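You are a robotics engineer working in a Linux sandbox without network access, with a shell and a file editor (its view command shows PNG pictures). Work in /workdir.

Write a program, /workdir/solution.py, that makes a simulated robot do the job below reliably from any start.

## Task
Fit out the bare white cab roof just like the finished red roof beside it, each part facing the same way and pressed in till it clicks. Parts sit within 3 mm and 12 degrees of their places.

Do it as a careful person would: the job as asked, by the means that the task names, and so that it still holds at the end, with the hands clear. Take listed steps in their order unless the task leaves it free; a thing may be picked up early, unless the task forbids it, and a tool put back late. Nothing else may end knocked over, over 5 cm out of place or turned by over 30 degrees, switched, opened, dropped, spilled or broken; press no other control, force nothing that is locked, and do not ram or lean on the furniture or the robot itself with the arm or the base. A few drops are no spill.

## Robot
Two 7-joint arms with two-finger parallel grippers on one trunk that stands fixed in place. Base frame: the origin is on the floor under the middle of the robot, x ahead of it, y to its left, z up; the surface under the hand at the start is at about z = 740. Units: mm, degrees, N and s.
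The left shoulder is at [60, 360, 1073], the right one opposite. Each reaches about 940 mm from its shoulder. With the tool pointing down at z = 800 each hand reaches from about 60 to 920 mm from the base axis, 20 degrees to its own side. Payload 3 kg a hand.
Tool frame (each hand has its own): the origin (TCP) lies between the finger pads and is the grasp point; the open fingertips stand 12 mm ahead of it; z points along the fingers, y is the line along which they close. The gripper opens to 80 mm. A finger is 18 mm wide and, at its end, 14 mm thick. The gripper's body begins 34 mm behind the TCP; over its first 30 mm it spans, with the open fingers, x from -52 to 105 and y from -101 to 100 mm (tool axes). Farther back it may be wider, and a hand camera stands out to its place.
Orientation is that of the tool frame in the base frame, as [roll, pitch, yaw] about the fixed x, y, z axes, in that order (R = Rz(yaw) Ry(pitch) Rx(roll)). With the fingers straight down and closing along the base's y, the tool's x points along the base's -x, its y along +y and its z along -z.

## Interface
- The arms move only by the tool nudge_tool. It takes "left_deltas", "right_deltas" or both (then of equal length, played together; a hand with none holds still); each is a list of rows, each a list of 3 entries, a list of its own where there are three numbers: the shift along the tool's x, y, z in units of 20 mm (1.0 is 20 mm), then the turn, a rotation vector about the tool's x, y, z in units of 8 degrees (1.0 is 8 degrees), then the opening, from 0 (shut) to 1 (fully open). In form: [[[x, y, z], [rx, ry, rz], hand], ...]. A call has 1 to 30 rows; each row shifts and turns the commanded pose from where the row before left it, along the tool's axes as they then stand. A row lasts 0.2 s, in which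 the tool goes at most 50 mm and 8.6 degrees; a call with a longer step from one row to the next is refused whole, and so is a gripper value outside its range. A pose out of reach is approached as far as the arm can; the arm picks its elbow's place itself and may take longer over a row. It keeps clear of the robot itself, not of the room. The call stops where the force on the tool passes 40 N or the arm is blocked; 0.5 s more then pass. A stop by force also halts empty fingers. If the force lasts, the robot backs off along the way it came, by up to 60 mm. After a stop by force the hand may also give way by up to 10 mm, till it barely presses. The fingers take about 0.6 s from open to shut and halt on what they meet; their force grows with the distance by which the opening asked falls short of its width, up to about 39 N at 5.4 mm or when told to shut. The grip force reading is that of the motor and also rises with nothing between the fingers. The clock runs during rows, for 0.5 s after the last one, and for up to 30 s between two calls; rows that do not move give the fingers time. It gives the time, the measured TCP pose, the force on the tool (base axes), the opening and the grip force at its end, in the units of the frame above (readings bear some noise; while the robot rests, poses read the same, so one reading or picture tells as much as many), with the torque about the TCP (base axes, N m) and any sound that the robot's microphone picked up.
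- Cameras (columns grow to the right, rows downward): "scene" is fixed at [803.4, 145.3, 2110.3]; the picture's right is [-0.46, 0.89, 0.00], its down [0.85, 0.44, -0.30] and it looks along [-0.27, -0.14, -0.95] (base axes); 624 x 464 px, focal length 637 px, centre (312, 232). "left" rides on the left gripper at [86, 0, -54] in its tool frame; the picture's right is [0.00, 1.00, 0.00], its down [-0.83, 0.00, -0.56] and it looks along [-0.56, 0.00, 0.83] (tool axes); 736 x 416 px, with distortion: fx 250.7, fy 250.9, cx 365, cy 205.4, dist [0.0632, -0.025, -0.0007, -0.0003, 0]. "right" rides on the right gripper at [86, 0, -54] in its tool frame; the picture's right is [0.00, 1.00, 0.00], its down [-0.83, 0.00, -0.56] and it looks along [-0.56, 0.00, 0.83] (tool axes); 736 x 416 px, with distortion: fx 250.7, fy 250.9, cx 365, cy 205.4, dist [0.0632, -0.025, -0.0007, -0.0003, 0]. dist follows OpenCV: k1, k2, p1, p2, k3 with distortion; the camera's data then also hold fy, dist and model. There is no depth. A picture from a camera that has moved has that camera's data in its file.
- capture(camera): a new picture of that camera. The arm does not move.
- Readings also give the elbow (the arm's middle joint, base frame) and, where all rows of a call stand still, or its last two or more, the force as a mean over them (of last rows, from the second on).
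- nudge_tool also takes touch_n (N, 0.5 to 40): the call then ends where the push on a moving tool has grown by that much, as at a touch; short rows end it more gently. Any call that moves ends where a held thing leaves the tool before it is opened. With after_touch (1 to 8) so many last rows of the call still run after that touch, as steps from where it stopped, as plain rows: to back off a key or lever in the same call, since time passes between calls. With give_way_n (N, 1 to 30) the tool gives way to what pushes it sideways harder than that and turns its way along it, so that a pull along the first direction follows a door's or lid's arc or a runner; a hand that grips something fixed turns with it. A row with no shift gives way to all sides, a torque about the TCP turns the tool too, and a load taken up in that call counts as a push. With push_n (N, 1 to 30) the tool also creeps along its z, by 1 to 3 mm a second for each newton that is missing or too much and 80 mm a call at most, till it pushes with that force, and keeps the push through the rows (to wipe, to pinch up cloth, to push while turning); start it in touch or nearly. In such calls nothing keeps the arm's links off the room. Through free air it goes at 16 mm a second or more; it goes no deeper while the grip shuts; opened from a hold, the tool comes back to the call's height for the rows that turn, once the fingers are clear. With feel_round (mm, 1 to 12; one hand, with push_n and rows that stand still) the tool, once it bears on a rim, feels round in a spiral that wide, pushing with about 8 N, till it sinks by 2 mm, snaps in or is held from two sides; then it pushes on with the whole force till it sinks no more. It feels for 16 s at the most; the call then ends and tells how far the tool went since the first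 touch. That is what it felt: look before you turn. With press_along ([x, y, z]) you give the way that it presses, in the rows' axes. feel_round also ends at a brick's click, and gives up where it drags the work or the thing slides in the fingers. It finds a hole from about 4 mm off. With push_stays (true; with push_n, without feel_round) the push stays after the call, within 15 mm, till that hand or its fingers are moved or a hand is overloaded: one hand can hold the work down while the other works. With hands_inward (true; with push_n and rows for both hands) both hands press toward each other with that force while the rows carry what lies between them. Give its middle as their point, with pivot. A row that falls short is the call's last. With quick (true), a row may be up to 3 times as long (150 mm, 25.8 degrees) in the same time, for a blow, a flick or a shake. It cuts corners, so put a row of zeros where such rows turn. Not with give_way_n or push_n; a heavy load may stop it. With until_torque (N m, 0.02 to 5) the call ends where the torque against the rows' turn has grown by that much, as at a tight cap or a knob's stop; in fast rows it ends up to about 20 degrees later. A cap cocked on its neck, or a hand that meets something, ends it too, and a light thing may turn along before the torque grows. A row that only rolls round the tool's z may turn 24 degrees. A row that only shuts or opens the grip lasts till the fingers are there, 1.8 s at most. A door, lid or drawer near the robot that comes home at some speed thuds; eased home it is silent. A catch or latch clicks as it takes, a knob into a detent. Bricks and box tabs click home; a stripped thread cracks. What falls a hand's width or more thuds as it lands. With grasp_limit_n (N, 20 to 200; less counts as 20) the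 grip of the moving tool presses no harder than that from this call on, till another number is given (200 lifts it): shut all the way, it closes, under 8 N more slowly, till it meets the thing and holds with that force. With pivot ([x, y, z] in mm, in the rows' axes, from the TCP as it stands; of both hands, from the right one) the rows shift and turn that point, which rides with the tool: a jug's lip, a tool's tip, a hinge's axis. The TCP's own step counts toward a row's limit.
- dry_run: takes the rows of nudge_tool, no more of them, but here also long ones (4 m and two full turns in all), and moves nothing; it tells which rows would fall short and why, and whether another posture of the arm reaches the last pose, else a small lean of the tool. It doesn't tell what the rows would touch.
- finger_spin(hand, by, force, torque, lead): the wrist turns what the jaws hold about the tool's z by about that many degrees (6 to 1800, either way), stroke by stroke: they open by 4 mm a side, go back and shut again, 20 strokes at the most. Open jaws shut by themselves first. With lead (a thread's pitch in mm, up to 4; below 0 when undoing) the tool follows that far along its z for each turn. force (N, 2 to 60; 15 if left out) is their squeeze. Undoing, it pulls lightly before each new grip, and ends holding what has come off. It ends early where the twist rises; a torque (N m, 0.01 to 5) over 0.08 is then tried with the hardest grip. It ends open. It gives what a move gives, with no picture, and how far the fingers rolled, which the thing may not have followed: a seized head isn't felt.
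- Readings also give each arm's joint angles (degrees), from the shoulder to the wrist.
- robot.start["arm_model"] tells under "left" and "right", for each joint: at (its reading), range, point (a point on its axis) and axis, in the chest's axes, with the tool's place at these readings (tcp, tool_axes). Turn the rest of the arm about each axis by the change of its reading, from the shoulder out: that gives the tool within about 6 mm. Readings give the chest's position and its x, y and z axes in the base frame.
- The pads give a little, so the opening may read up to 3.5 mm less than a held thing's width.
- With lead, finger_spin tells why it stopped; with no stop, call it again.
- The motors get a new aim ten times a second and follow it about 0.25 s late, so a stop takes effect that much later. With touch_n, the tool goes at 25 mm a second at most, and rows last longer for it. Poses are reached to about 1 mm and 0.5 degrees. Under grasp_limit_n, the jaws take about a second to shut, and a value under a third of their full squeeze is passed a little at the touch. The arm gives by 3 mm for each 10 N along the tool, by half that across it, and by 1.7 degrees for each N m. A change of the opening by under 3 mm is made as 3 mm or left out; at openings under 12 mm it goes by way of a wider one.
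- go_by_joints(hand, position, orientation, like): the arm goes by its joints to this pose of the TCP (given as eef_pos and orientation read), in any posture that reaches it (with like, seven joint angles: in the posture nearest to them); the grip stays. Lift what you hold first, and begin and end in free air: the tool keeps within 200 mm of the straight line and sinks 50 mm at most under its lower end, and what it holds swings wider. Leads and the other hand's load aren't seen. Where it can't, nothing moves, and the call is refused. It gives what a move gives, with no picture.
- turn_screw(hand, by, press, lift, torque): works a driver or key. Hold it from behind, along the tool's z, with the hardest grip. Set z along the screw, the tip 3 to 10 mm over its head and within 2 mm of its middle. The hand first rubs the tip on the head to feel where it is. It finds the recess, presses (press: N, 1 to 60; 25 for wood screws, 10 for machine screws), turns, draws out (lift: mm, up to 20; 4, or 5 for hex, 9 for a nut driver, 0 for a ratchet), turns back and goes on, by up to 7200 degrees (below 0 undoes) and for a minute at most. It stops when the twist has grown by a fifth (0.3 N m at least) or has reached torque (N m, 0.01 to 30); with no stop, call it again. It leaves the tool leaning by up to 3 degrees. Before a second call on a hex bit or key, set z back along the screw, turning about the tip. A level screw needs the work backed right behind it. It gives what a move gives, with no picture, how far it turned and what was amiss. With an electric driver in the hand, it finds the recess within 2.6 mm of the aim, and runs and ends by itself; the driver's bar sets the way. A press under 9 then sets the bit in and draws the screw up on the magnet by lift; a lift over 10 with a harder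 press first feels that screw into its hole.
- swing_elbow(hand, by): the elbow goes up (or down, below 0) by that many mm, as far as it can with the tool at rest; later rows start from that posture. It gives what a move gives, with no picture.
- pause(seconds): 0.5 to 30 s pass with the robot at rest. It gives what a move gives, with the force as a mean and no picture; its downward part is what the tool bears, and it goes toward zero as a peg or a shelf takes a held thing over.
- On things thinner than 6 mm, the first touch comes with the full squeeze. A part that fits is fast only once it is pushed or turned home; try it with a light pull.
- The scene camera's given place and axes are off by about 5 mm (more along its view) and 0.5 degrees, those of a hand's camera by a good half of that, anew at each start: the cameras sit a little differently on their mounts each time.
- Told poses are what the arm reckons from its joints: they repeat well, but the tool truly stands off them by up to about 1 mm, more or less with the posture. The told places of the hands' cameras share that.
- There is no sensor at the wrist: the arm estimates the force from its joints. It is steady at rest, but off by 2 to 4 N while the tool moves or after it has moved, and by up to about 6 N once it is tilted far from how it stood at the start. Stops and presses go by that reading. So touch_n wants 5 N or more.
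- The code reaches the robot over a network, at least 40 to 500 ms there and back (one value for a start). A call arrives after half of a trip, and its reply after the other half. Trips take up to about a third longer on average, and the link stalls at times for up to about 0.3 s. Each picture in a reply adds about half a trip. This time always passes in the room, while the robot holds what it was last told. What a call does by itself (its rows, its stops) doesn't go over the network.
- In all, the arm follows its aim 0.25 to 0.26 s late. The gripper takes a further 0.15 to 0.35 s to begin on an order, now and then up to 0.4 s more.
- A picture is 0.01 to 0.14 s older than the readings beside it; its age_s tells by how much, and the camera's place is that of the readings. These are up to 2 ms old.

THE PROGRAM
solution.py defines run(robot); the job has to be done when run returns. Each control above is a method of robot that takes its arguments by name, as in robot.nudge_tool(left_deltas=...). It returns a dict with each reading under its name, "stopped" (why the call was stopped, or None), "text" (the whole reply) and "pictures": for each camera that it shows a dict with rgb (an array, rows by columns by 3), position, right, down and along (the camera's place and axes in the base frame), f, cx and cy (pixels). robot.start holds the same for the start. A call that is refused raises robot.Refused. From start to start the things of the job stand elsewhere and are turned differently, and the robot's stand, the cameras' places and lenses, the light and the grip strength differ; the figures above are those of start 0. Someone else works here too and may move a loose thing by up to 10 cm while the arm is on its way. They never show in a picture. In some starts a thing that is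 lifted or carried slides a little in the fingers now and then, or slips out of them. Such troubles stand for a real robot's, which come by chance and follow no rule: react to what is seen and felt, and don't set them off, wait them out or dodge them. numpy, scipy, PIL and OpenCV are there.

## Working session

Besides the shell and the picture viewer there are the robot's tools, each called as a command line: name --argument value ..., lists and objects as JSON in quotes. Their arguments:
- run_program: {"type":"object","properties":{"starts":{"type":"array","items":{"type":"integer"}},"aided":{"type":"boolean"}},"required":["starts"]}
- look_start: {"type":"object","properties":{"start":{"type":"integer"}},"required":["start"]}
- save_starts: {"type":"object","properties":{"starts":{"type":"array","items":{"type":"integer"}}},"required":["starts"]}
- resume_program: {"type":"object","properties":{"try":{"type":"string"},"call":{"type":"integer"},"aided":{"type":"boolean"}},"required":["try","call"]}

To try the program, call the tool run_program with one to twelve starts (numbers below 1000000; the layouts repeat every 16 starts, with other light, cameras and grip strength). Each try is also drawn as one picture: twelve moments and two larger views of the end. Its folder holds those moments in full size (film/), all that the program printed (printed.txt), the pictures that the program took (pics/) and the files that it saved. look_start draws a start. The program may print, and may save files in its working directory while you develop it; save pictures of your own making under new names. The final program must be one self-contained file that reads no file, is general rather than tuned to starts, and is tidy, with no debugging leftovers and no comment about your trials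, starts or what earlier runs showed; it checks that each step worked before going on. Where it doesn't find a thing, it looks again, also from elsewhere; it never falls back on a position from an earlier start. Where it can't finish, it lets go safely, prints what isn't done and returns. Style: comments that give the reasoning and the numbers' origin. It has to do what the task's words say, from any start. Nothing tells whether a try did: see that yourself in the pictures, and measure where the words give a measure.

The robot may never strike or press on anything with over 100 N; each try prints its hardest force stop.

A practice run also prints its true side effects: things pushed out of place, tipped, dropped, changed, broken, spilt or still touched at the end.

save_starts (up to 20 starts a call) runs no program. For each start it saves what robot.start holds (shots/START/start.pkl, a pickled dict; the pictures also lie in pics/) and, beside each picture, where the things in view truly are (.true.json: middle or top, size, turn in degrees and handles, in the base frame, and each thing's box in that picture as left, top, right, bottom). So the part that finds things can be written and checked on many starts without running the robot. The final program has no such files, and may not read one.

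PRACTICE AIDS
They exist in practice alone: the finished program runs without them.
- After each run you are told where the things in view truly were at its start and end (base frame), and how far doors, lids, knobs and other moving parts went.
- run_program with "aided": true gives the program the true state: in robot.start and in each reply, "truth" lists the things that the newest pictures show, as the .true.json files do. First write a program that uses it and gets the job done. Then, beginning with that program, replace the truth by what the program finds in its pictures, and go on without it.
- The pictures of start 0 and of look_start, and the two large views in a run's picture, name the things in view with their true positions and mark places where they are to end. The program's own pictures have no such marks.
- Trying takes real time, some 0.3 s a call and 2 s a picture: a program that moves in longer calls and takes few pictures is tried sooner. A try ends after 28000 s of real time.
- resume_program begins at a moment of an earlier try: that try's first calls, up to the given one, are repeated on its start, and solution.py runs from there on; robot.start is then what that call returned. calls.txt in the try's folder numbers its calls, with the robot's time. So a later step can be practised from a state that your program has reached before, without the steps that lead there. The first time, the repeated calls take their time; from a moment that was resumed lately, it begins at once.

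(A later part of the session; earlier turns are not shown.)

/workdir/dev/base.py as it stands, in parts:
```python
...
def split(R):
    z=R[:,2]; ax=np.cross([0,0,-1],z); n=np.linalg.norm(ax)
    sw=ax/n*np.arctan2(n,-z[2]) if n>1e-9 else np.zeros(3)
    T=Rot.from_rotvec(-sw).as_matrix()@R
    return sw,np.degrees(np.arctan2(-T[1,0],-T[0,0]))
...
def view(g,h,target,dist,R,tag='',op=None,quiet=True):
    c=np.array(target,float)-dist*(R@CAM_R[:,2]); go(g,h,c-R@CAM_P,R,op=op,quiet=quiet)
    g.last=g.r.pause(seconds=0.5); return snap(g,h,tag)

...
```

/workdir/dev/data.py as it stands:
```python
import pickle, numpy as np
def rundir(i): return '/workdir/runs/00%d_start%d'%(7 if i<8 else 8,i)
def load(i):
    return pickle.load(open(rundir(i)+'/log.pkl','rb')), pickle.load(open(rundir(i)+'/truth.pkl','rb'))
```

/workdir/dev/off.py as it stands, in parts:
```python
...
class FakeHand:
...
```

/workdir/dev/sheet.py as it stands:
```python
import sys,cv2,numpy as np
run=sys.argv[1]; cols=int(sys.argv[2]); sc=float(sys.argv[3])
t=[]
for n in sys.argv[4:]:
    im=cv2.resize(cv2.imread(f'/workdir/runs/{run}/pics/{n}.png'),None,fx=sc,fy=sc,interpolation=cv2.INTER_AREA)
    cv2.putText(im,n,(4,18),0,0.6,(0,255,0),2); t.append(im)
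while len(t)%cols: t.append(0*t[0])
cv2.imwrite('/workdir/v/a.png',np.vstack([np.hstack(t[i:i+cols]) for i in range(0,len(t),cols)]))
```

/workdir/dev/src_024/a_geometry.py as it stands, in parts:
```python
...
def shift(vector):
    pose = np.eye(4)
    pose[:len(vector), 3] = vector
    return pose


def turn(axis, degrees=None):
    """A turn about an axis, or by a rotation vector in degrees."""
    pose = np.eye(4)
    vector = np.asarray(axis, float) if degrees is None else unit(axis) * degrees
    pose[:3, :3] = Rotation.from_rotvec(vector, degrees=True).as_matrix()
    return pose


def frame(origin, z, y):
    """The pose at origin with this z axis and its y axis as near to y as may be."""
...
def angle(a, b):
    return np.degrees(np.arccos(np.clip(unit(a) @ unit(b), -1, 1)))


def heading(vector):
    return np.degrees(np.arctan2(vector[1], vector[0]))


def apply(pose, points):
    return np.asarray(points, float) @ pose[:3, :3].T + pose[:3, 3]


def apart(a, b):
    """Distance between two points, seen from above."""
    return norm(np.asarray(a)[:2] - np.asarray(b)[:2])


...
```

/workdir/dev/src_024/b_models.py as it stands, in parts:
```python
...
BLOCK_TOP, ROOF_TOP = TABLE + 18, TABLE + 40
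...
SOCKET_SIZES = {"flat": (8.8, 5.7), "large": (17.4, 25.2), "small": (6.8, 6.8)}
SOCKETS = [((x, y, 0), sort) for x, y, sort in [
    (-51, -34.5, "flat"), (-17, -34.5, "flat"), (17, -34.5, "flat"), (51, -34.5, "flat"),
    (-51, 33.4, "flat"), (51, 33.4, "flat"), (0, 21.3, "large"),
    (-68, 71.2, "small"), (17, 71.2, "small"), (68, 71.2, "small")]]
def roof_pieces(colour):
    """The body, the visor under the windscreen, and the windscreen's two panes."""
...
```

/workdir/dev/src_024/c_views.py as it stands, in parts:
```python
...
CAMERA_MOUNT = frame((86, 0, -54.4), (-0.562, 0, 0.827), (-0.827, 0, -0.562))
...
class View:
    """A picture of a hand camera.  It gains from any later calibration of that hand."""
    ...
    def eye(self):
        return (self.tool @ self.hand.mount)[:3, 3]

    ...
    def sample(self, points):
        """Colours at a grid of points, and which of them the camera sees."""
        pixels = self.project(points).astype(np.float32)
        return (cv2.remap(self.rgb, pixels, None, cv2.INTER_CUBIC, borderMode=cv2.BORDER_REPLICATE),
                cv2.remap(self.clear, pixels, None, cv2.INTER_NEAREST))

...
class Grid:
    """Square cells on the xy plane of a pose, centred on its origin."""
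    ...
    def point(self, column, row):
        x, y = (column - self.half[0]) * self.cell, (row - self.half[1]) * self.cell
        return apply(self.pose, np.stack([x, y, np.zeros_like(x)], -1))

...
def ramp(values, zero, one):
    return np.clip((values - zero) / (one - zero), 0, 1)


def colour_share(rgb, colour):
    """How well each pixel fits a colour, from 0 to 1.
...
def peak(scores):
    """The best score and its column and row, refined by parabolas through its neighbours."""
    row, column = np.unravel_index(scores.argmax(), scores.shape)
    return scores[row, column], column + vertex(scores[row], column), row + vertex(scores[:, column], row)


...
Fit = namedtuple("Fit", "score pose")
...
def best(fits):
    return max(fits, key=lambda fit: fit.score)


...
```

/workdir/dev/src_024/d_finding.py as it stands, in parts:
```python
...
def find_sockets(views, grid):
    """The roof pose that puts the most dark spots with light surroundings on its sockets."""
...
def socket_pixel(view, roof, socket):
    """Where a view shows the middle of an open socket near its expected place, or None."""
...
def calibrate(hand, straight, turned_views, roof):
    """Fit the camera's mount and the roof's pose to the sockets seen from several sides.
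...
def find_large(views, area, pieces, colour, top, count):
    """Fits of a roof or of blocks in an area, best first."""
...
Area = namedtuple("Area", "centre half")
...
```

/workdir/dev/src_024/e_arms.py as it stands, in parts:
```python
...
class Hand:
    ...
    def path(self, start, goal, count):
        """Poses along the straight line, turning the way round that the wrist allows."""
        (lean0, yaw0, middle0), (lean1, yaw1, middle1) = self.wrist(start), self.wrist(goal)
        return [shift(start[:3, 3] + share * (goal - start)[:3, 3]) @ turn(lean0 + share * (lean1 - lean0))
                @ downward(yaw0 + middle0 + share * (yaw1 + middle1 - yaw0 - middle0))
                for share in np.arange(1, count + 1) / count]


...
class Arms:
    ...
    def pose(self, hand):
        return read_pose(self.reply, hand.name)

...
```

View /workdir/v/a.png

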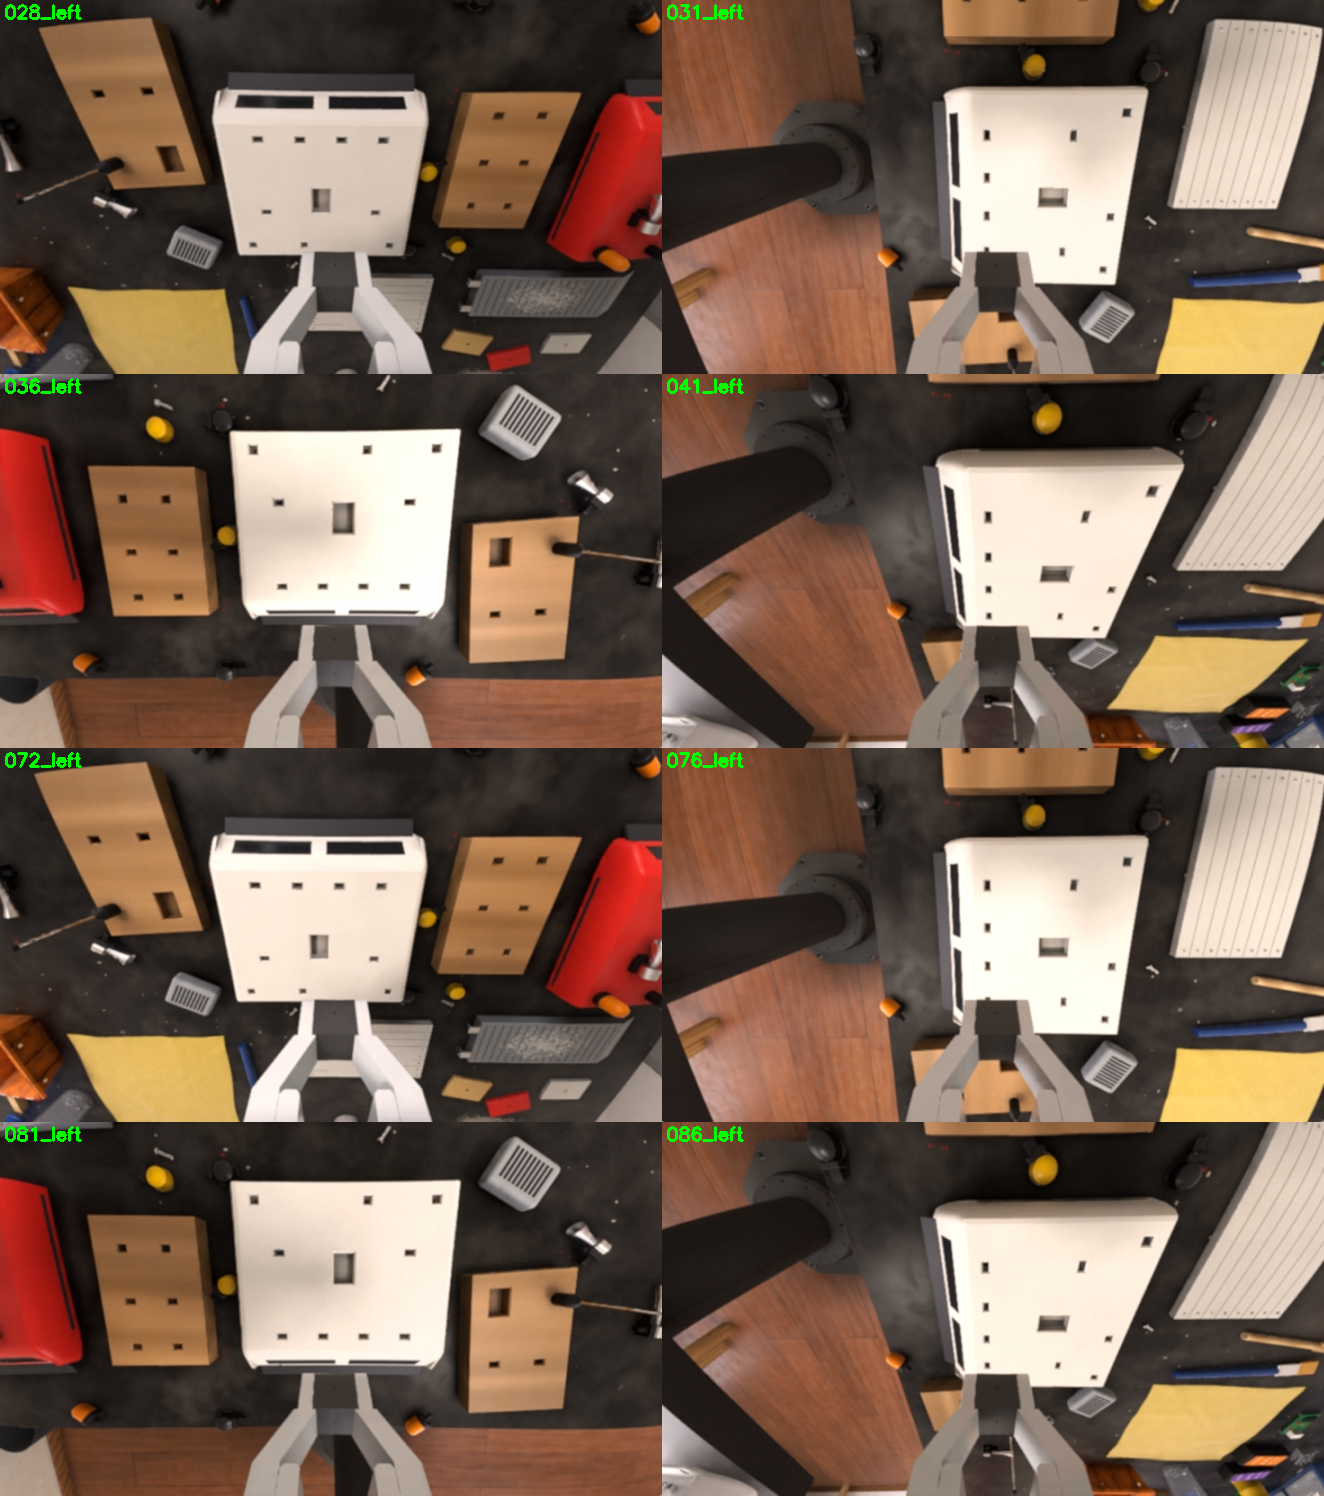

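```bash
cd /workdir; cat dev/off.py; cat dev/pl.py; ls runs/024_start210; head -c 1500 runs/024_start210/calls.txt
```

```text
import glob,sys,pickle,time
for f in sorted(glob.glob('/workdir/src/*.py')): exec(compile(open(f).read(),f,'exec'))
exec(open('/workdir/dev/data.py').read())
np.set_printoptions(precision=2, suppress=True, linewidth=200)
class FakeHand:
    def __init__(s,name): s.name=name; s.mount=CAMERA_MOUNT.copy()
def mkviews(l,hands=None):
    hands=hands or {h:FakeHand(h) for h in('left','right')}; out=[]
    for tag,h,pic,rd,_ in l:
        if h=='scene': continue
        v=View(pic,hands[h],read_pose(rd,h),rd[h+'_gripper_width']); v.tag=tag; out.append(v)
    return hands,out
def tpose(t,z): return shift([*t['centre'][:2],z])@turn(Z,t['yaw'])
def named(T,n): return [t for t in T if n in t['name']]
def overlay(view,items,centre,n=100,sc=3,gamma=1):
    o=np.round(view.project(np.array(centre,float))-n/2).astype(int)
    im=cv2.warpAffine(view.rgb,np.float32([[1,0,-o[0]],[0,1,-o[1]]]),(n,n))
    im=cv2.resize((255*(im/255.)**gamma).astype(np.uint8),None,fx=sc,fy=sc,interpolation=cv2.INTER_CUBIC)
    for pieces,pose in items:
        for pc in moved(pieces,pose):
            uv=(view.project(pc.corners)-o+.5)*sc-.5
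            cv2.polylines(im,[(cv2.convexHull(uv.astype(np.float32))*16).astype(np.int32)],True,(0,255,0),1,cv2.LINE_AA,4)
    return im
def sheet_of(ims,cols,path='/workdir/v/a.png'):
    ims=list(ims)
    H=max(i.shape[0] for i in ims);W=max(i.shape[1] for i in ims)
    o=np.zeros((H*((len(ims)+cols-1)//cols),W*cols,3),np.uint8)
    for k,i in enumerate(ims): o[k//cols*H:k//cols*H+i.shape[0],k%cols*W:k%cols*W+i.shape[1]]=i
    cv2.imwrite(path,o[...,::-1])
def calibrated(i):
    l,T=load(i); hands,V=mkviews(l); c=pickle.load(open('/workdir/dev/cal.pkl','rb'))[i]
    hands['left'].mount,hands['right'].mount=c[:2]
    return T,V,c[2][0]

KN={k.name:k for k in KINDS}
def scene_of(i):
    T,V,roof=calibrated(i); S=Scene(); S.views=[v for v in V if v.tag=='survey']; S.white=roof
    d=pickle.load(open('/workdir/dev/scene%d.pkl'%i,'rb'))
    S.red,S.blocks=d['red'],d['blocks']; S.pattern={s:(KN[k],f) for s,(k,f) in d['pattern'].items()}
    S.loose=[Part(KN[k],r[1],r[2],r[0]) for k,*r in d['loose']]; S.clutter=d['clutter']
    return T,V,S
def save_scene(i,S):
    pickle.dump(dict(white=S.white,red=S.red,blocks=S.blocks,clutter=S.clutter,pattern={s:(k.name,f) for s,(k,f) in S.pattern.items()},loose=[(p.kind.name,p.pose,p.level,p.score) for p in S.loose]),open('/workdir/dev/scene%d.pkl'%i,'wb'))
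def tname(k): return {'ye':'spot lamp','bl':'spot lamp','sh':'short','lo':'long','co':'cooler','be':'beacon','ae':'aerial'}[k.name[:2]]
import glob,json,sys
fs=sorted(glob.glob('/workdir/runs/%s/pics/*.json'%sys.argv[1]),key=lambda f:int(f.split('/')[-1].split('_')[0]))
o=[]
for f in fs[26:]:
    p=[round(x) for x in json.load(open(f))['position']]
    o.append('%s%s'%(f.split('/')[-1][:-5].replace('_left','L').replace('_right','R'),'' if abs(p[2]-980)<3 else str(p).replace(' ','')))
print(' '.join(o))
calls.txt
film
film.png
pics
printed.txt
solution.py
1 2.0 s nudge_tool
2 2.2 s capture
3 2.6 s capture
4 5.9 s nudge_tool
5 6.1 s capture
6 6.4 s capture
7 8.2 s nudge_tool
8 8.4 s capture
9 8.7 s capture
10 10.5 s nudge_tool
11 10.7 s capture
12 11.0 s capture
13 12.8 s nudge_tool
14 13.1 s capture
15 13.4 s capture
16 15.2 s nudge_tool
17 15.4 s capture
18 15.7 s capture
19 17.5 s nudge_tool
20 17.8 s capture
21 18.1 s capture
22 21.1 s nudge_tool
23 24.0 s nudge_tool
24 24.2 s capture
25 27.6 s nudge_tool
26 28.7 s nudge_tool
27 28.9 s capture
28 30.2 s nudge_tool
29 33.5 s nudge_tool
30 34.6 s nudge_tool
31 35.0 s capture
32 36.2 s nudge_tool
33 39.5 s nudge_tool
34 40.6 s nudge_tool
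35 40.9 s capture
36 42.1 s nudge_tool
37 45.2 s nudge_tool
38 47.4 s nudge_tool
39 47.6 s capture
40 47.9 s capture
41 50.5 s nudge_tool
42 50.7 s capture
43 51.1 s capture
44 52.9 s nudge_tool
45 53.1 s capture
46 53.4 s capture
47 55.2 s nudge_tool
48 55.4 s capture
49 55.7 s capture
50 57.6 s nudge_tool
51 57.8 s capture
52 58.1 s capture
53 59.9 s nudge_tool
54 60.2 s capture
55 60.5 s capture
56 62.3 s nudge_tool
57 62.5 s capture
58 62.9 s capture
59 65.8 s nudge_tool
60 68.9 s nudge_tool
61 69.1 s capture
62 72.6 s nudge_tool
63 73.7 s nudge_tool
64 74.0 s capture
65 75.2 s nudge_tool
66 78.5 s nudge_tool
67 79.7 s nudge_tool
68 79.8 s capture
69 81.1 s nudge_tool
70 84.4 s nudge_tool
71 85.6 s nudge_tool
72 85.8 s capture
73 87.1 s nudge_tool
74 90.6 s nudge_tool
75 92.9 s nudge_tool
76 93.1 s capture
77 93.5 s capture
78 96.6 s nudge
```

```bash
cd /workdir; cat > dev/cal210.py <<'E'
exec(open('/workdir/dev/off.py').read())
import json,os
def saved(run,hands):
    out=[]
    for f in sorted(glob.glob(f'/workdir/runs/{run}/pics/*.json'),key=lambda f:int(f.split('/')[-1].split('_')[0])):
        n,h=os.path.basename(f)[:-5].split('_')
        if h=='scene' or n=='000': continue
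        j=json.load(open(f)); j['rgb']=cv2.imread(f[:-5]+'.png')[...,::-1].copy()
        cam=frame(j['position'],j['along'],j['down'])
        v=View(j,hands[h],cam@inv(CAMERA_MOUNT),0); v.n=int(n); out.append(v)
        if len(out)>90: break
    return out
if __name__=='__main__':
    hands={h:FakeHand(h) for h in('left','right')}
    V=saved('024_start210',hands)
    for r in range(3):
        R=V[18*r:18*r+18]
        fit=find_sockets(R[:2], Grid(shift([520, 0, ROOF_TOP]), (300, 500), 2))
        print(r,fit.score,fit.pose[:3,3],heading(fit.pose[:3,0]))
        st=[v for v in R[:14] if v.hand is hands['left']]
        print([ (v.n,sum(socket_pixel(v,fit.pose,s) is not None for s in SOCKETS)) for v in st+R[14:]])
        roof=calibrate(hands['left'],st,R[14:],fit.pose)
        print(None if roof is None else (roof[:3,3],heading(roof[:3,0])), hands['left'].mount[:3,3])
E
python3 dev/cal210.py
```

```text
0 0.43943572 [612.5  104.49 780.  ] -93.00000000000003
[(2, 0), (6, 0), (9, 1), (12, 0), (16, 0), (19, 0), (23, 0), (28, 0), (31, 0), (36, 1), (41, 0)]
None [ 86.    0.  -54.4]
1 0.4382817 [619.06 101.14 780.  ] -90.00000000000001
[(47, 0), (50, 0), (54, 1), (57, 0), (60, 0), (64, 0), (67, 0), (72, 0), (76, 1), (81, 1), (86, 0)]
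None [ 86.    0.  -54.4]
2 0.47773564 [646.69  92.95 780.  ] -90.00000000000001
[(91, 9), (95, 8), (98, 10), (101, 2), (105, 0), (108, 4), (112, 6), (117, 10), (120, 8), (125, 8), (130, 8)]
(array([648.5 ,  91.07, 780.27]), np.float64(-89.97938091133729)) [ 83.74  -2.3  -53.11]
```

```bash
cd /workdir; python3 dev/sheet.py 024_start210 2 0.9 002_left 003_right 091_left 092_right; cat dev/data.py
```

```text
import pickle, numpy as np
def rundir(i): return '/workdir/runs/00%d_start%d'%(7 if i<8 else 8,i)
def load(i):
    return pickle.load(open(rundir(i)+'/log.pkl','rb')), pickle.load(open(rundir(i)+'/truth.pkl','rb'))
```

View /workdir/v/a.png

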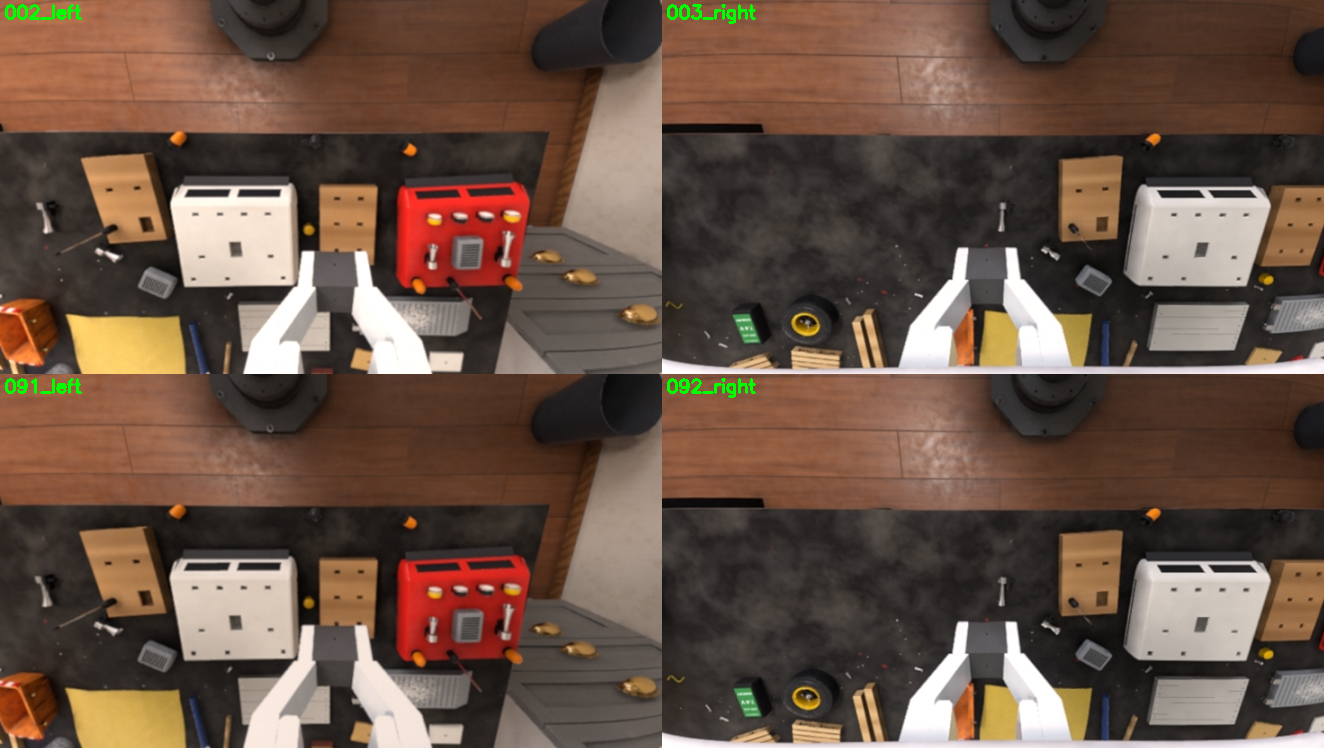

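```bash
cd /workdir; ls runs | tr '\n' ' '; nproc; cat dev/par.sh; cat > dev/rough.py <<'E'
exec(open('/workdir/dev/cal210.py').read().split("if __name__")[0])
for run in sys.argv[1:]:
    hands={h:FakeHand(h) for h in('left','right')}
    try: V=saved(run,hands)
    except Exception as e: continue
    if len(V)<22 or abs(V[0].eye[2]-1090)>8: continue
    rounds=[0,1,2] if run=='024_start210' else [0]
    for r in rounds:
        R=V[18*r:18*r+22]
        t=time.time()
        a=find_sockets(R[:2], Grid(shift([520, 0, ROOF_TOP]), (300, 500), 2))
        t1=time.time()
        bs=find_large(R[:2], Area((520,0),(300,500)), roof_pieces("light"), "light", ROOF_TOP, 2); b=bs[0]
        t2=time.time()
        c=find_large(R[2:14], Area(b.pose[:2,3],(300,520)), roof_pieces("light"), "light", ROOF_TOP, 1)[0]
        st=[v for v in R[:14] if v.hand is hands['left']]
        cnt=lambda p:[sum(socket_pixel(v,p,s) is not None for s in SOCKETS) for v in R[14:18 if r<2 and len(rounds)>1 else 22]]
        d=lambda p,q:'%.1f/%.1f'%(apart(p[:3,3],q[:3,3]),(heading(p[:3,0])-heading(q[:3,0])+180)%360-180)
        print(run,'sock %.2f %s min %d | large %.2f (2nd %.2f at %d) %s min %d | sweep %.2f min %d'%(a.score,d(a.pose,c.pose),min(cnt(a.pose)),b.score,bs[1].score,apart(bs[1].pose[:3,3],b.pose[:3,3]),d(b.pose,c.pose),min(cnt(b.pose)),c.score,min(cnt(c.pose))),'t %.1f %.1f'%(t1-t,t2-t1),flush=True)
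E
ls runs | grep -E '^0(1[0-9]|2[0-4])' | xargs -P 4 -n 4 env OMP_NUM_THREADS=1 python3 dev/rough.py 2>&1 | sort
```

```text
002_start0 003_start0 004_start1 004_start2 004_start4 005_start0 006_start0 007_start0 007_start1 007_start2 007_start3 007_start4 007_start5 007_start6 007_start7 008_start10 008_start11 008_start12 008_start13 008_start14 008_start15 008_start8 008_start9 009_start0 009_start1 009_start2 009_start3 010_start0 010_start12 010_start3 010_start9 011_start0 011_start12 011_start3 011_start9 012_start3 013_start1 013_start13 013_start4 013_start6 014_start1 015_start12 015_start15 015_start5 015_start8 016_start18 016_start23 016_start26 016_start27 017_start16 017_start19 017_start25 017_start30 018_start101 018_start104 018_start106 018_start110 019_start107 019_start108 019_start111 019_start112 019_start113 019_start114 019_start115 019_start119 020_start114 020_start119 021_start106 021_start107 021_start110 021_start113 021_start114 021_start119 022_start106 022_start107 022_start113 022_start114 023_start106 023_start107 023_start113 023_start114 024_start210 024_start212 024_start214 024_start215 024_start216 024_start217 024_start218 024_start223 2
export OMP_NUM_THREADS=1 OPENBLAS_NUM_THREADS=1 OPENCV_FOR_THREADS_NUM=1; (python3 $1 0 1 2 3 4 5 6 7 > /tmp/a.txt &  python3 $1 8 9 10 11 12 13 14 15 > /tmp/b.txt; wait); cat /tmp/a.txt /tmp/b.txt
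010_start0 sock 0.56 0.8/0.3 min 8 | large 0.51 (2nd 0.03 at 364) 0.7/-0.3 min 8 | sweep 0.31 min 8 t 1.3 1.5
010_start12 sock 0.79 4.1/-1.4 min 8 | large 0.51 (2nd -0.04 at 335) 5.1/-0.1 min 8 | sweep 0.28 min 8 t 2.0 1.3
010_start3 sock 0.63 6.8/-0.9 min 6 | large 0.37 (2nd -0.11 at 335) 2.6/-0.2 min 8 | sweep 0.20 min 8 t 1.6 1.1
010_start9 sock 0.78 5.5/0.2 min 2 | large 0.48 (2nd -0.04 at 347) 4.1/0.1 min 8 | sweep 0.44 min 8 t 1.9 1.4
011_start0 sock 0.57 0.7/0.3 min 8 | large 0.51 (2nd 0.03 at 365) 0.4/-0.4 min 8 | sweep 0.30 min 8 t 2.2 1.7
011_start12 sock 0.77 2.4/-1.6 min 8 | large 0.51 (2nd -0.03 at 336) 3.4/-0.2 min 8 | sweep 0.30 min 8 t 2.0 0.6
011_start3 sock 0.63 6.7/-1.0 min 6 | large 0.37 (2nd -0.12 at 335) 2.5/-0.4 min 8 | sweep 0.20 min 8 t 1.8 1.3
011_start9 sock 0.84 5.5/0.2 min 0 | large 0.47 (2nd -0.05 at 347) 3.9/0.0 min 8 | sweep 0.44 min 8 t 1.6 2.3
013_start1 sock 0.94 2.2/0.7 min 8 | large 0.42 (2nd -0.26 at 331) 1.7/-0.0 min 8 | sweep 0.29 min 8 t 2.3 1.7
013_start13 sock 0.89 1.9/-1.1 min 8 | large 0.49 (2nd 0.08 at 352) 2.4/0.4 min 8 | sweep 0.25 min 8 t 2.0 2.1
013_start4 sock 0.64 6.8/1.5 min 8 | large 0.30 (2nd -0.07 at 171) 4.1/0.0 min 8 | sweep 0.08 min 8 t 2.0 1.4
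013_start6 sock 0.67 0.6/-0.0 min 8 | large 0.50 (2nd -0.04 at 344) 1.1/0.2 min 8 | sweep 0.27 min 8 t 1.9 1.0
015_start12 sock 0.79 2.3/-1.5 min 8 | large 0.50 (2nd -0.04 at 335) 3.3/-0.2 min 8 | sweep 0.30 min 8 t 1.9 0.9
015_start15 sock 0.92 2.0/-1.1 min 8 | large 0.21 (2nd -0.09 at 333) 28.5/179.7 min 0 | sweep 0.25 min 8 t 1.5 1.2
015_start5 sock 0.80 4.4/-1.4 min 8 | large 0.48 (2nd -0.12 at 326) 4.5/-0.3 min 8 | sweep 0.23 min 8 t 1.3 0.7
015_start8 sock 0.96 2.6/-0.3 min 8 | large 0.42 (2nd -0.19 at 340) 2.5/-0.3 min 8 | sweep 0.19 min 8 t 2.8 1.3
016_start18 sock 0.67 0.8/-0.2 min 7 | large 0.53 (2nd -0.14 at 158) 1.3/-0.2 min 0 | sweep 0.35 min 8 t 2.1 1.1
016_start23 sock 0.55 1.1/-0.2 min 8 | large 0.42 (2nd -0.08 at 353) 0.3/0.0 min 8 | sweep 0.27 min 8 t 1.8 1.5
016_start26 sock 0.81 1.9/-0.2 min 8 | large 0.41 (2nd -0.16 at 334) 0.9/-0.9 min 8 | sweep 0.26 min 8 t 1.6 1.6
016_start27 sock 0.55 3.2/-0.8 min 8 | large 0.48 (2nd -0.09 at 207) 2.1/-0.3 min 8 | sweep 0.31 min 8 t 1.2 0.6
017_start16 sock 0.77 0.9/0.9 min 8 | large 0.40 (2nd -0.02 at 364) 0.8/0.5 min 8 | sweep 0.21 min 8 t 2.4 1.5
017_start19 sock 0.41 1.1/-1.5 min 8 | large 0.30 (2nd -0.01 at 183) 3.3/-0.5 min 7 | sweep 0.12 min 8 t 1.9 1.5
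017_start25 sock 0.72 3.8/0.7 min 0 | large 0.43 (2nd -0.13 at 165) 1.2/0.8 min 1 | sweep 0.27 min 1 t 2.6 1.4
017_start30 sock 0.77 0.1/-0.6 min 8 | large 0.52 (2nd -0.05 at 334) 0.6/-0.4 min 8 | sweep 0.26 min 8 t 1.2 1.5
018_start101 sock 0.82 3.9/-1.5 min 4 | large 0.39 (2nd -0.11 at 326) 1.3/0.7 min 5 | sweep 0.28 min 6 t 1.9 1.4
018_start104 sock 0.82 1.2/-0.4 min 8 | large 0.29 (2nd -0.13 at 341) 3.1/-0.2 min 5 | sweep 0.11 min 8 t 1.4 1.1
018_start106 sock 0.92 1.1/0.0 min 8 | large 0.55 (2nd -0.17 at 335) 1.5/0.2 min 8 | sweep 0.36 min 8 t 3.4 1.4
018_start110 sock 0.89 0.3/-1.2 min 8 | large 0.56 (2nd -0.03 at 337) 0.9/-0.1 min 8 | sweep 0.34 min 8 t 2.1 1.5
019_start107 sock 0.96 2.3/-0.4 min 8 | large 0.62 (2nd -0.03 at 386) 1.5/-0.1 min 8 | sweep 0.33 min 8 t 2.1 1.4
019_start108 sock 0.57 3.0/-0.8 min 2 | large 0.35 (2nd -0.04 at 335) 1.2/0.2 min 4 | sweep 0.26 min 7 t 1.9 1.5
019_start111 sock 0.41 10.0/-1.2 min 8 | large 0.09 (2nd -0.06 at 192) 32.9/-179.4 min 0 | sweep 0.18 min 0 t 2.0 1.3
019_start112 sock 0.75 0.7/0.1 min 8 | large 0.53 (2nd 0.05 at 360) 1.3/-0.0 min 8 | sweep 0.32 min 8 t 1.9 1.6
019_start113 sock 0.66 0.4/0.6 min 8 | large 0.57 (2nd -0.18 at 197) 1.1/0.1 min 8 | sweep 0.33 min 8 t 2.5 1.6
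019_start114 sock 0.77 1.6/0.2 min 0 | large 0.35 (2nd -0.15 at 155) 2.2/-0.2 min 0 | sweep 0.23 min 0 t 1.2 0.6
019_start115 sock 0.82 1.1/-1.6 min 8 | large 0.40 (2nd -0.09 at 177) 1.9/-0.5 min 8 | sweep 0.23 min 8 t 1.7 1.6
019_start119 sock 0.54 1.5/-0.0 min 8 | large 0.49 (2nd -0.04 at 349) 1.3/0.0 min 8 | sweep 0.35 min 8 t 1.7 1.4
020_start114 sock 0.77 1.8/0.2 min 0 | large 0.35 (2nd -0.15 at 155) 1.6/-0.1 min 0 | sweep 0.23 min 0 t 2.0 0.6
020_start119 sock 0.57 1.3/-0.2 min 8 | large 0.49 (2nd -0.04 at 348) 1.4/-0.1 min 8 | sweep 0.35 min 8 t 1.9 1.7
021_start106 sock 0.92 1.2/0.1 min 8 | large 0.55 (2nd -0.17 at 335) 1.6/0.2 min 8 | sweep 0.35 min 8 t 1.6 1.3
021_start107 sock 0.96 1.8/-0.2 min 8 | large 0.62 (2nd -0.03 at 386) 1.0/0.1 min 8 | sweep 0.33 min 8 t 1.7 0.7
021_start110 sock 0.90 0.1/-1.1 min 8 | large 0.56 (2nd -0.03 at 337) 0.6/0.1 min 8 | sweep 0.35 min 8 t 1.6 1.3
021_start113 sock 0.68 0.4/0.5 min 8 | large 0.58 (2nd -0.17 at 198) 1.0/0.0 min 7 | sweep 0.33 min 8 t 2.0 1.8
021_start114 sock 0.77 1.6/0.3 min 0 | large 0.35 (2nd -0.15 at 155) 1.9/-0.0 min 0 | sweep 0.22 min 0 t 2.0 1.2
021_start119 sock 0.54 1.3/-0.1 min 8 | large 0.49 (2nd -0.04 at 348) 1.6/0.0 min 8 | sweep 0.34 min 8 t 1.8 1.2
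022_start106 sock 0.90 1.2/0.2 min 8 | large 0.55 (2nd -0.16 at 334) 1.3/0.0 min 8 | sweep 0.36 min 8 t 2.8 1.4
022_start107 sock 0.96 2.4/-0.5 min 8 | large 0.63 (2nd -0.03 at 386) 1.3/-0.0 min 8 | sweep 0.33 min 8 t 1.7 0.9
022_start113 sock 0.67 0.4/0.6 min 8 | large 0.57 (2nd -0.18 at 197) 1.1/0.1 min 8 | sweep 0.33 min 8 t 2.2 1.5
022_start114 sock 0.79 2.4/0.1 min 0 | large 0.36 (2nd -0.17 at 159) 1.8/-0.0 min 0 | sweep 0.22 min 0 t 1.9 1.2
023_start106 sock 0.90 1.3/0.2 min 8 | large 0.57 (2nd -0.16 at 335) 1.3/0.2 min 8 | sweep 0.36 min 8 t 2.0 1.5
023_start107 sock 0.96 2.3/-0.6 min 8 | large 0.63 (2nd -0.03 at 386) 0.6/-0.2 min 8 | sweep 0.31 min 8 t 2.7 1.3
023_start113 sock 0.67 0.5/0.5 min 8 | large 0.57 (2nd -0.18 at 197) 1.3/0.1 min 8 | sweep 0.33 min 8 t 1.6 0.7
023_start114 sock 0.71 2.1/0.2 min 0 | large 0.36 (2nd -0.14 at 155) 2.1/0.0 min 0 | sweep 0.23 min 0 t 2.2 1.4
024_start210 sock 0.44 29.0/-0.1 min 0 | large 0.48 (2nd -0.12 at 160) 1.2/0.1 min 9 | sweep 0.25 min 9 t 1.3 0.6
024_start210 sock 0.44 36.1/-3.5 min 0 | large 0.46 (2nd -0.11 at 158) 1.3/-0.1 min 9 | sweep 0.26 min 9 t 1.9 1.5
024_start210 sock 0.48 1.3/-0.3 min 8 | large 0.48 (2nd -0.11 at 158) 1.7/0.1 min 8 | sweep 0.35 min 8 t 1.5 0.6
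024_start212 sock 0.76 1.0/1.2 min 8 | large 0.36 (2nd -0.20 at 340) 2.3/0.1 min 8 | sweep 0.22 min 8 t 0.9 0.7
024_start214 sock 0.81 2.1/-0.4 min 8 | large 0.45 (2nd -0.08 at 336) 1.3/-0.4 min 8 | sweep 0.25 min 8 t 1.4 1.3
024_start215 sock 0.61 0.5/-0.2 min 5 | large 0.47 (2nd -0.11 at 348) 2.7/0.1 min 3 | sweep 0.33 min 5 t 1.7 1.4
024_start216 sock 0.76 0.9/-0.1 min 8 | large 0.52 (2nd -0.13 at 337) 1.3/-0.1 min 8 | sweep 0.33 min 8 t 1.9 0.9
024_start217 sock 0.41 33.9/6.1 min 0 | large 0.28 (2nd -0.13 at 168) 6.9/-0.1 min 1 | sweep 0.42 min 0 t 0.6 0.6
024_start218 sock 0.86 1.4/-0.1 min 8 | large 0.54 (2nd -0.16 at 333) 0.8/-0.7 min 8 | sweep 0.34 min 8 t 2.0 1.2
024_start223 sock 0.92 0.9/-0.9 min 8 | large 0.14 (2nd -0.13 at 335) 29.3/-180.0 min 1 | sweep 0.28 min 8 t 2.0 1.7
```

```bash
cd /workdir; cat runs/024_start217/printed.txt; python3 - <<'E'
import glob,json
fs=sorted(glob.glob('/workdir/runs/024_start217/pics/*.json'),key=lambda f:int(f.split('/')[-1].split('_')[0]))
for f in fs[17:48]:
    j=json.load(open(f)); p=[round(x) for x in j['position']]
    if abs(p[2]-980)>3: print(f.split('/')[-1],p,[round(x,2) for x in j['right']])
E
sed -n 20,50p runs/024_start217/calls.txt | tr '\n' ';'; ls runs/024_start217/pics | grep png | head -30 | tr '\n' ' '
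```

```text
the left hand fell short of its goal
All parts have clicked in.
028_left.json [364, -285, 964] [-0.01, 1.0, 0.0]
036_left.json [489, 228, 1089] [-0.01, 1.0, 0.0]
037_right.json [490, -230, 1090] [-0.0, 1.0, -0.0]
061_left.json [600, 85, 965] [-0.01, 1.0, 0.0]
065_left.json [648, 136, 964] [1.0, -0.0, 0.0]
070_left.json [700, 86, 964] [-0.0, -1.0, 0.0]
075_left.json [650, 196, 930] [1.0, -0.0, 0.01]
080_right.json [583, 72, 965] [0.0, 1.0, 0.0]
084_right.json [632, 18, 965] [-1.0, -0.0, 0.0]
089_right.json [701, 86, 965] [-0.0, -1.0, 0.0]
094_right.json [650, -25, 930] [-1.0, -0.01, -0.01]
100_left.json [589, 439, 969] [-0.0, 1.0, 0.0]
102_left.json [640, 489, 970] [1.0, -0.0, -0.0]
108_left.json [801, 127, 874] [0.5, -0.87, -0.0]
112_left.json [726, 148, 875] [0.86, 0.5, 0.0]
117_left.json [710, 76, 874] [-0.5, 0.87, -0.0]
135_left.json [721, 284, 893] [0.5, -0.87, 0.0]
139_left.json [651, 302, 892] [0.86, 0.5, 0.0]
144_left.json [631, 233, 892] [-0.5, 0.87, 0.0]
20 18.7 s capture;21 18.9 s capture;22 23.9 s nudge_tool;23 28.3 s nudge_tool;24 28.5 s capture;25 31.0 s nudge_tool;26 31.9 s nudge_tool;27 32.8 s nudge_tool;28 37.1 s nudge_tool;29 39.3 s nudge_tool;30 39.5 s capture;31 39.7 s capture;32 41.9 s nudge_tool;33 42.1 s capture;34 42.3 s capture;35 44.0 s nudge_tool;36 44.2 s capture;37 44.4 s capture;38 46.1 s nudge_tool;39 46.3 s capture;40 46.5 s capture;41 49.1 s nudge_tool;42 49.2 s capture;43 49.5 s capture;44 51.2 s nudge_tool;45 51.4 s capture;46 51.6 s capture;47 53.3 s nudge_tool;48 53.4 s capture;49 53.7 s capture;50 56.8 s nudge_tool;000_left.png 000_right.png 000_scene.png 002_left.png 003_right.png 006_left.png 007_right.png 009_left.png 010_right.png 012_left.png 013_right.png 016_left.png 017_right.png 019_left.png 020_right.png 022_left.png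 024_right.png 028_left.png 036_left.png 037_right.png 039_left.png 040_right.png 043_left.png 044_right.png 046_left.png 047_right.png 050_left.png 051_right.png 053_left.png 054_right.png 
```

```bash
cd /workdir; python3 dev/sheet.py 024_start217 2 0.9 002_left 003_right 028_left 036_left; python3 - <<'E'
import json
for n in ('002_left','003_right','006_left','007_right','036_left','039_left'): print(n,json.load(open(f'/workdir/runs/024_start217/pics/{n}.json'))['position'])
E
```

```text
002_left [488.7, 228.9, 1090.0]
003_right [490.0, -230.7, 1089.9]
006_left [309.6, -205.6, 980.7]
007_right [312.4, -597.1, 982.0]
036_left [489.4, 227.7, 1089.2]
039_left [538.1, 175.8, 979.5]
```

View /workdir/v/a.png

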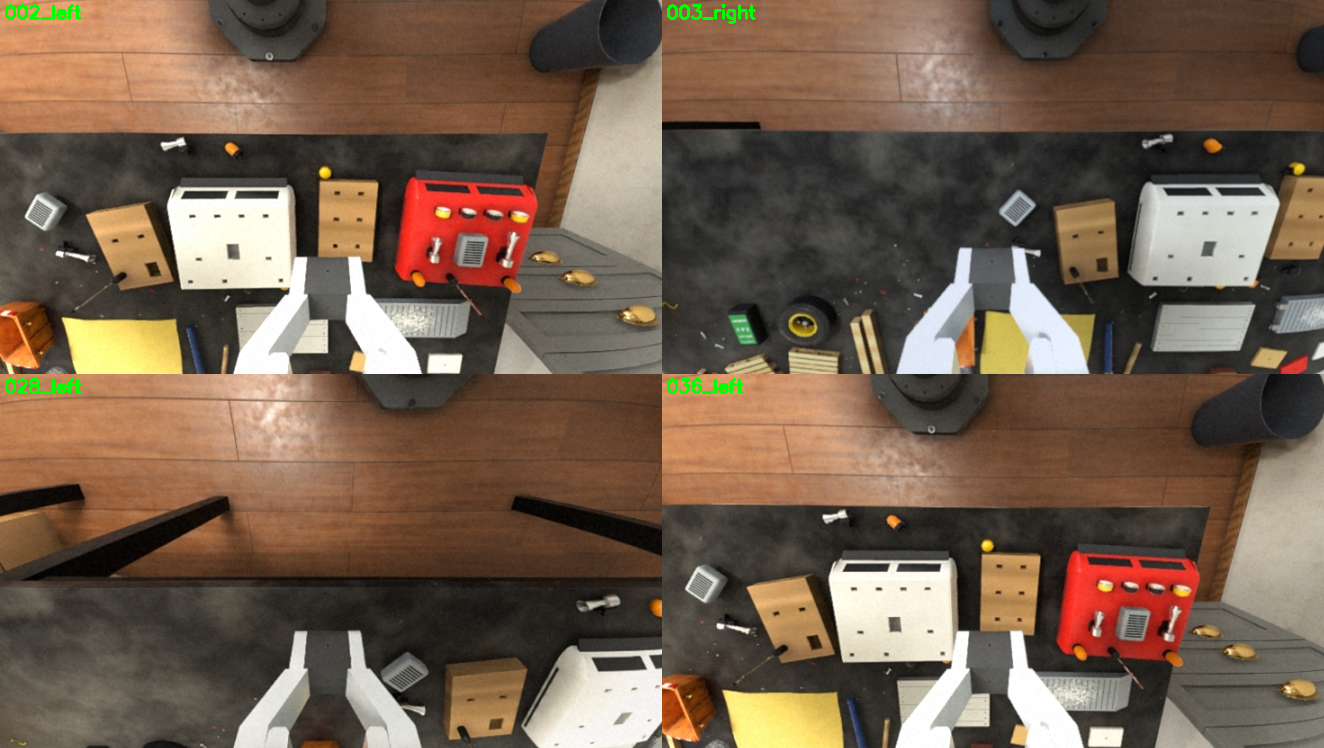

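```bash
cd /workdir; cat dev/ed.py; cat dev/final.sh; cat dev/mk.sh; grep -n "find_sockets\|socket_pixel" src/*.py dev/wrap.py
cat > dev/rough2.py <<'E'
exec(open('/workdir/dev/cal210.py').read().split("if __name__")[0])
def find_sockets(view, grid, both=False):
    rgb, seen = view.sample(grid.points)
    grey = np.float32(rgb).mean(-1)
    white = grey * colour_share(rgb, "light") * seen
    spots = {}
    for sort, size in SOCKET_SIZES.items():
        radius = round((norm(size) / 2 + 3) / grid.cell)
        ring = cv2.circle(np.zeros((2 * radius + 1,) * 2, np.uint8), (radius, radius), radius, 1)
        depth = 1 - grey / (cv2.erode(white, ring) + 1)
        spots[sort] = cv2.GaussianBlur(cv2.dilate(ramp(depth, 0.08, 0.25), np.ones((3, 3))), (0, 0), 1)
    fits = []
    for yaw in range(0, 360, 3):
        total = 0
        for place, sort in SOCKETS:
            step = np.float32(shift(apply(turn(Z, yaw), place) / -grid.cell)[:2, [0, 1, 3]])
            total = total + cv2.warpAffine(spots[sort], step, grid.shape[::-1])
        score, column, row = peak(total / len(SOCKETS))
        fits.append(Fit(score, shift(grid.point(column, row)) @ turn(Z, yaw)))
    b=best(fits)
    return (b,max(f.score for f in fits if angle(f.pose[:3,0],b.pose[:3,0])>15)) if both else b
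for run in sys.argv[1:]:
    hands={h:FakeHand(h) for h in('left','right')}
    try: V=saved(run,hands)
    except Exception as e: continue
    if len(V)<22 or abs(V[0].eye[2]-1090)>8: continue
    t=time.time()
    o=[find_sockets(v, Grid(shift([520, 0, ROOF_TOP]), (300, 500), 2),True) for v in V[:2]]
    print(run,' | '.join('%.2f (other %.2f) %4.0f %4.0f %4.0f'%(f.score,s,*f.pose[:2,3],heading(f.pose[:3,0])) for f,s in o),'t %.1f'%(time.time()-t),flush=True)
E
ls runs | grep -E '^0(1[0356789]|2[4])' | xargs -P 2 -n 4 env OMP_NUM_THREADS=1 python3 dev/rough2.py 2>&1 | sort
```

```text
def edit(f,*pairs):
    f='/workdir/'+f; s=open(f).read()
    for a,b in zip(pairs[::2],pairs[1::2]):
        assert a in s,(f,a); s=s.replace(a,b,1)
    open(f,'w').write(s)
def between(f,start,end,new):
    f='/workdir/'+f; s=open(f).read(); a=s.index(start); b=s.index(end,a) if end else len(s)
    open(f,'w').write(s[:a]+new+s[b:])
cd /workdir; cat src/*.py | grep -v 'NOTE(\|PEEK(\|touch = arms.pose(hand)' | python3 -c "import sys; sys.stdout.write(sys.stdin.read().rstrip()+'\n')" > solution.py; python3 -m py_compile solution.py; wc -l solution.py; awk 'length>120{print FILENAME": "FNR": "length}' solution.py
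# usage: mk.sh [drops] [p] [seed]
cd /workdir; (cat src/*.py; echo; echo; echo "DROPS=${1:-0}; DROP_P=${2:-0}; SEED=${3:-0}; TMAX=${4:-9999}; NODROP=['cooler']"; cat dev/wrap.py) > solution.py; python3 -m py_compile solution.py
src/d_finding.py:3:def find_sockets(views, grid):
src/d_finding.py:23:def socket_pixel(view, roof, socket):
src/d_finding.py:53:                     if (pixel := socket_pixel(view, roof, socket)) is not None]
src/d_finding.py:136:    pixels = [socket_pixel(view, roof, socket) for socket in sockets]
src/h_job.py:37:            fit = find_sockets(views, Grid(shift([520, 0, ROOF_TOP]), (300, 500), 2))
src/h_job.py:83:            if all(socket_pixel(view, scene.white, socket) is not None for view in views):
010_start0 0.93 (other 0.44)  556  -80  -87 | 0.94 (other 0.43)  556  -78  -87 t 3.0
010_start12 0.89 (other 0.40)  662   36  -90 | 0.87 (other 0.40)  663   44  -90 t 2.7
010_start3 0.89 (other 0.42)  459   -8  -90 | 0.86 (other 0.40)  458  -19  -90 t 2.5
010_start9 0.82 (other 0.39)  647   93  -90 | 0.94 (other 0.42)  648   85  -90 t 1.7
013_start1 0.90 (other 0.40)  611   80  -81 | 0.94 (other 0.44)  607   82  -81 t 2.9
013_start13 0.91 (other 0.43)  513   27  -96 | 0.90 (other 0.42)  516   28  -96 t 2.8
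013_start4 0.86 (other 0.42)  604   68  -87 | 0.91 (other 0.41)  598   74  -87 t 2.5
013_start6 0.95 (other 0.44)  535   45  -90 | 0.94 (other 0.43)  536   38  -90 t 2.9
015_start12 0.86 (other 0.39)  663   36  -90 | 0.88 (other 0.40)  662   44  -90 t 3.1
015_start15 0.89 (other 0.41)  408    1  -93 | 0.90 (other 0.43)  406   -3  -93 t 2.6
015_start5 0.90 (other 0.42)  520   81   87 | 0.90 (other 0.40)  517   76   87 t 3.2
015_start8 0.92 (other 0.39)  446   89  -90 | 0.93 (other 0.43)  446   84  -90 t 2.8
016_start18 0.85 (other 0.44)  643   83  -90 | 0.90 (other 0.42)  642   84  -90 t 2.9
016_start23 0.92 (other 0.43)  596   89  -90 | 0.93 (other 0.45)  598   85  -90 t 3.1
016_start26 0.93 (other 0.43)  547   87  -90 | 0.92 (other 0.43)  550   94  -90 t 2.8
016_start27 0.93 (other 0.43)  569   62    0 | 0.89 (other 0.44)  566   65    0 t 2.6
017_start16 0.93 (other 0.44)  556  -75  -87 | 0.94 (other 0.41)  554  -80  -87 t 2.8
017_start19 0.88 (other 0.44)  459  -17  -90 | 0.90 (other 0.45)  456   -8  -90 t 1.5
017_start25 0.84 (other 0.43)  638   92  -90 | 0.93 (other 0.44)  643   89  -90 t 2.4
017_start30 0.89 (other 0.42)  557   52  -93 | 0.91 (other 0.43)  557   47  -93 t 3.0
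018_start101 0.91 (other 0.41)  520   76   87 | 0.91 (other 0.43)  525   74   87 t 1.8
018_start104 0.93 (other 0.41)  443   85  -90 | 0.92 (other 0.41)  450   95  -90 t 2.5
018_start106 0.92 (other 0.41)  544   89  -90 | 0.94 (other 0.43)  547   91  -90 t 2.6
018_start110 0.89 (other 0.42)  559   47  -93 | 0.91 (other 0.43)  560   46  -93 t 2.8
019_start107 0.93 (other 0.41)  568   62    0 | 0.92 (other 0.40)  567   59    0 t 3.1
019_start108 0.84 (other 0.42)  667   35  -90 | 0.90 (other 0.41)  660   32  -90 t 2.3
019_start111 0.92 (other 0.43)  408   -5  -93 | 0.87 (other 0.40)  406    5  -93 t 3.0
019_start112 0.94 (other 0.42)  556  -80  -87 | 0.93 (other 0.43)  557  -79  -87 t 2.7
019_start113 0.93 (other 0.42)  612   76  -81 | 0.92 (other 0.41)  612   77  -81 t 3.0
019_start114 0.83 (other 0.42)  648   84  -90 | 0.89 (other 0.44)  642   82  -90 t 2.8
019_start115 0.91 (other 0.40)  458  -18  -90 | 0.89 (other 0.41)  457  -13  -90 t 3.0
019_start119 0.93 (other 0.44)  602   89  -90 | 0.95 (other 0.44)  598   92  -90 t 3.0
024_start210 0.84 (other 0.44)  646   93  -90 | 0.91 (other 0.43)  643   83  -90 t 3.2
024_start212 0.88 (other 0.42)  597   73  -87 | 0.90 (other 0.43)  603   70  -87 t 2.5
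024_start214 0.93 (other 0.44)  536   41  -90 | 0.94 (other 0.48)  538   46  -90 t 2.7
024_start215 0.93 (other 0.46)  598   93  -90 | 0.93 (other 0.45)  595   96  -90 t 2.4
024_start216 0.94 (other 0.43)  447   89  -90 | 0.92 (other 0.40)  447   86  -90 t 2.8
024_start217 0.84 (other 0.42)  650   85  -90 | 0.91 (other 0.40)  646   93  -90 t 3.0
024_start218 0.93 (other 0.42)  548   87  -90 | 0.92 (other 0.41)  549   91  -90 t 2.8
024_start223 0.87 (other 0.42)  409    1  -93 | 0.92 (other 0.45)  413    0  -93 t 1.9
```

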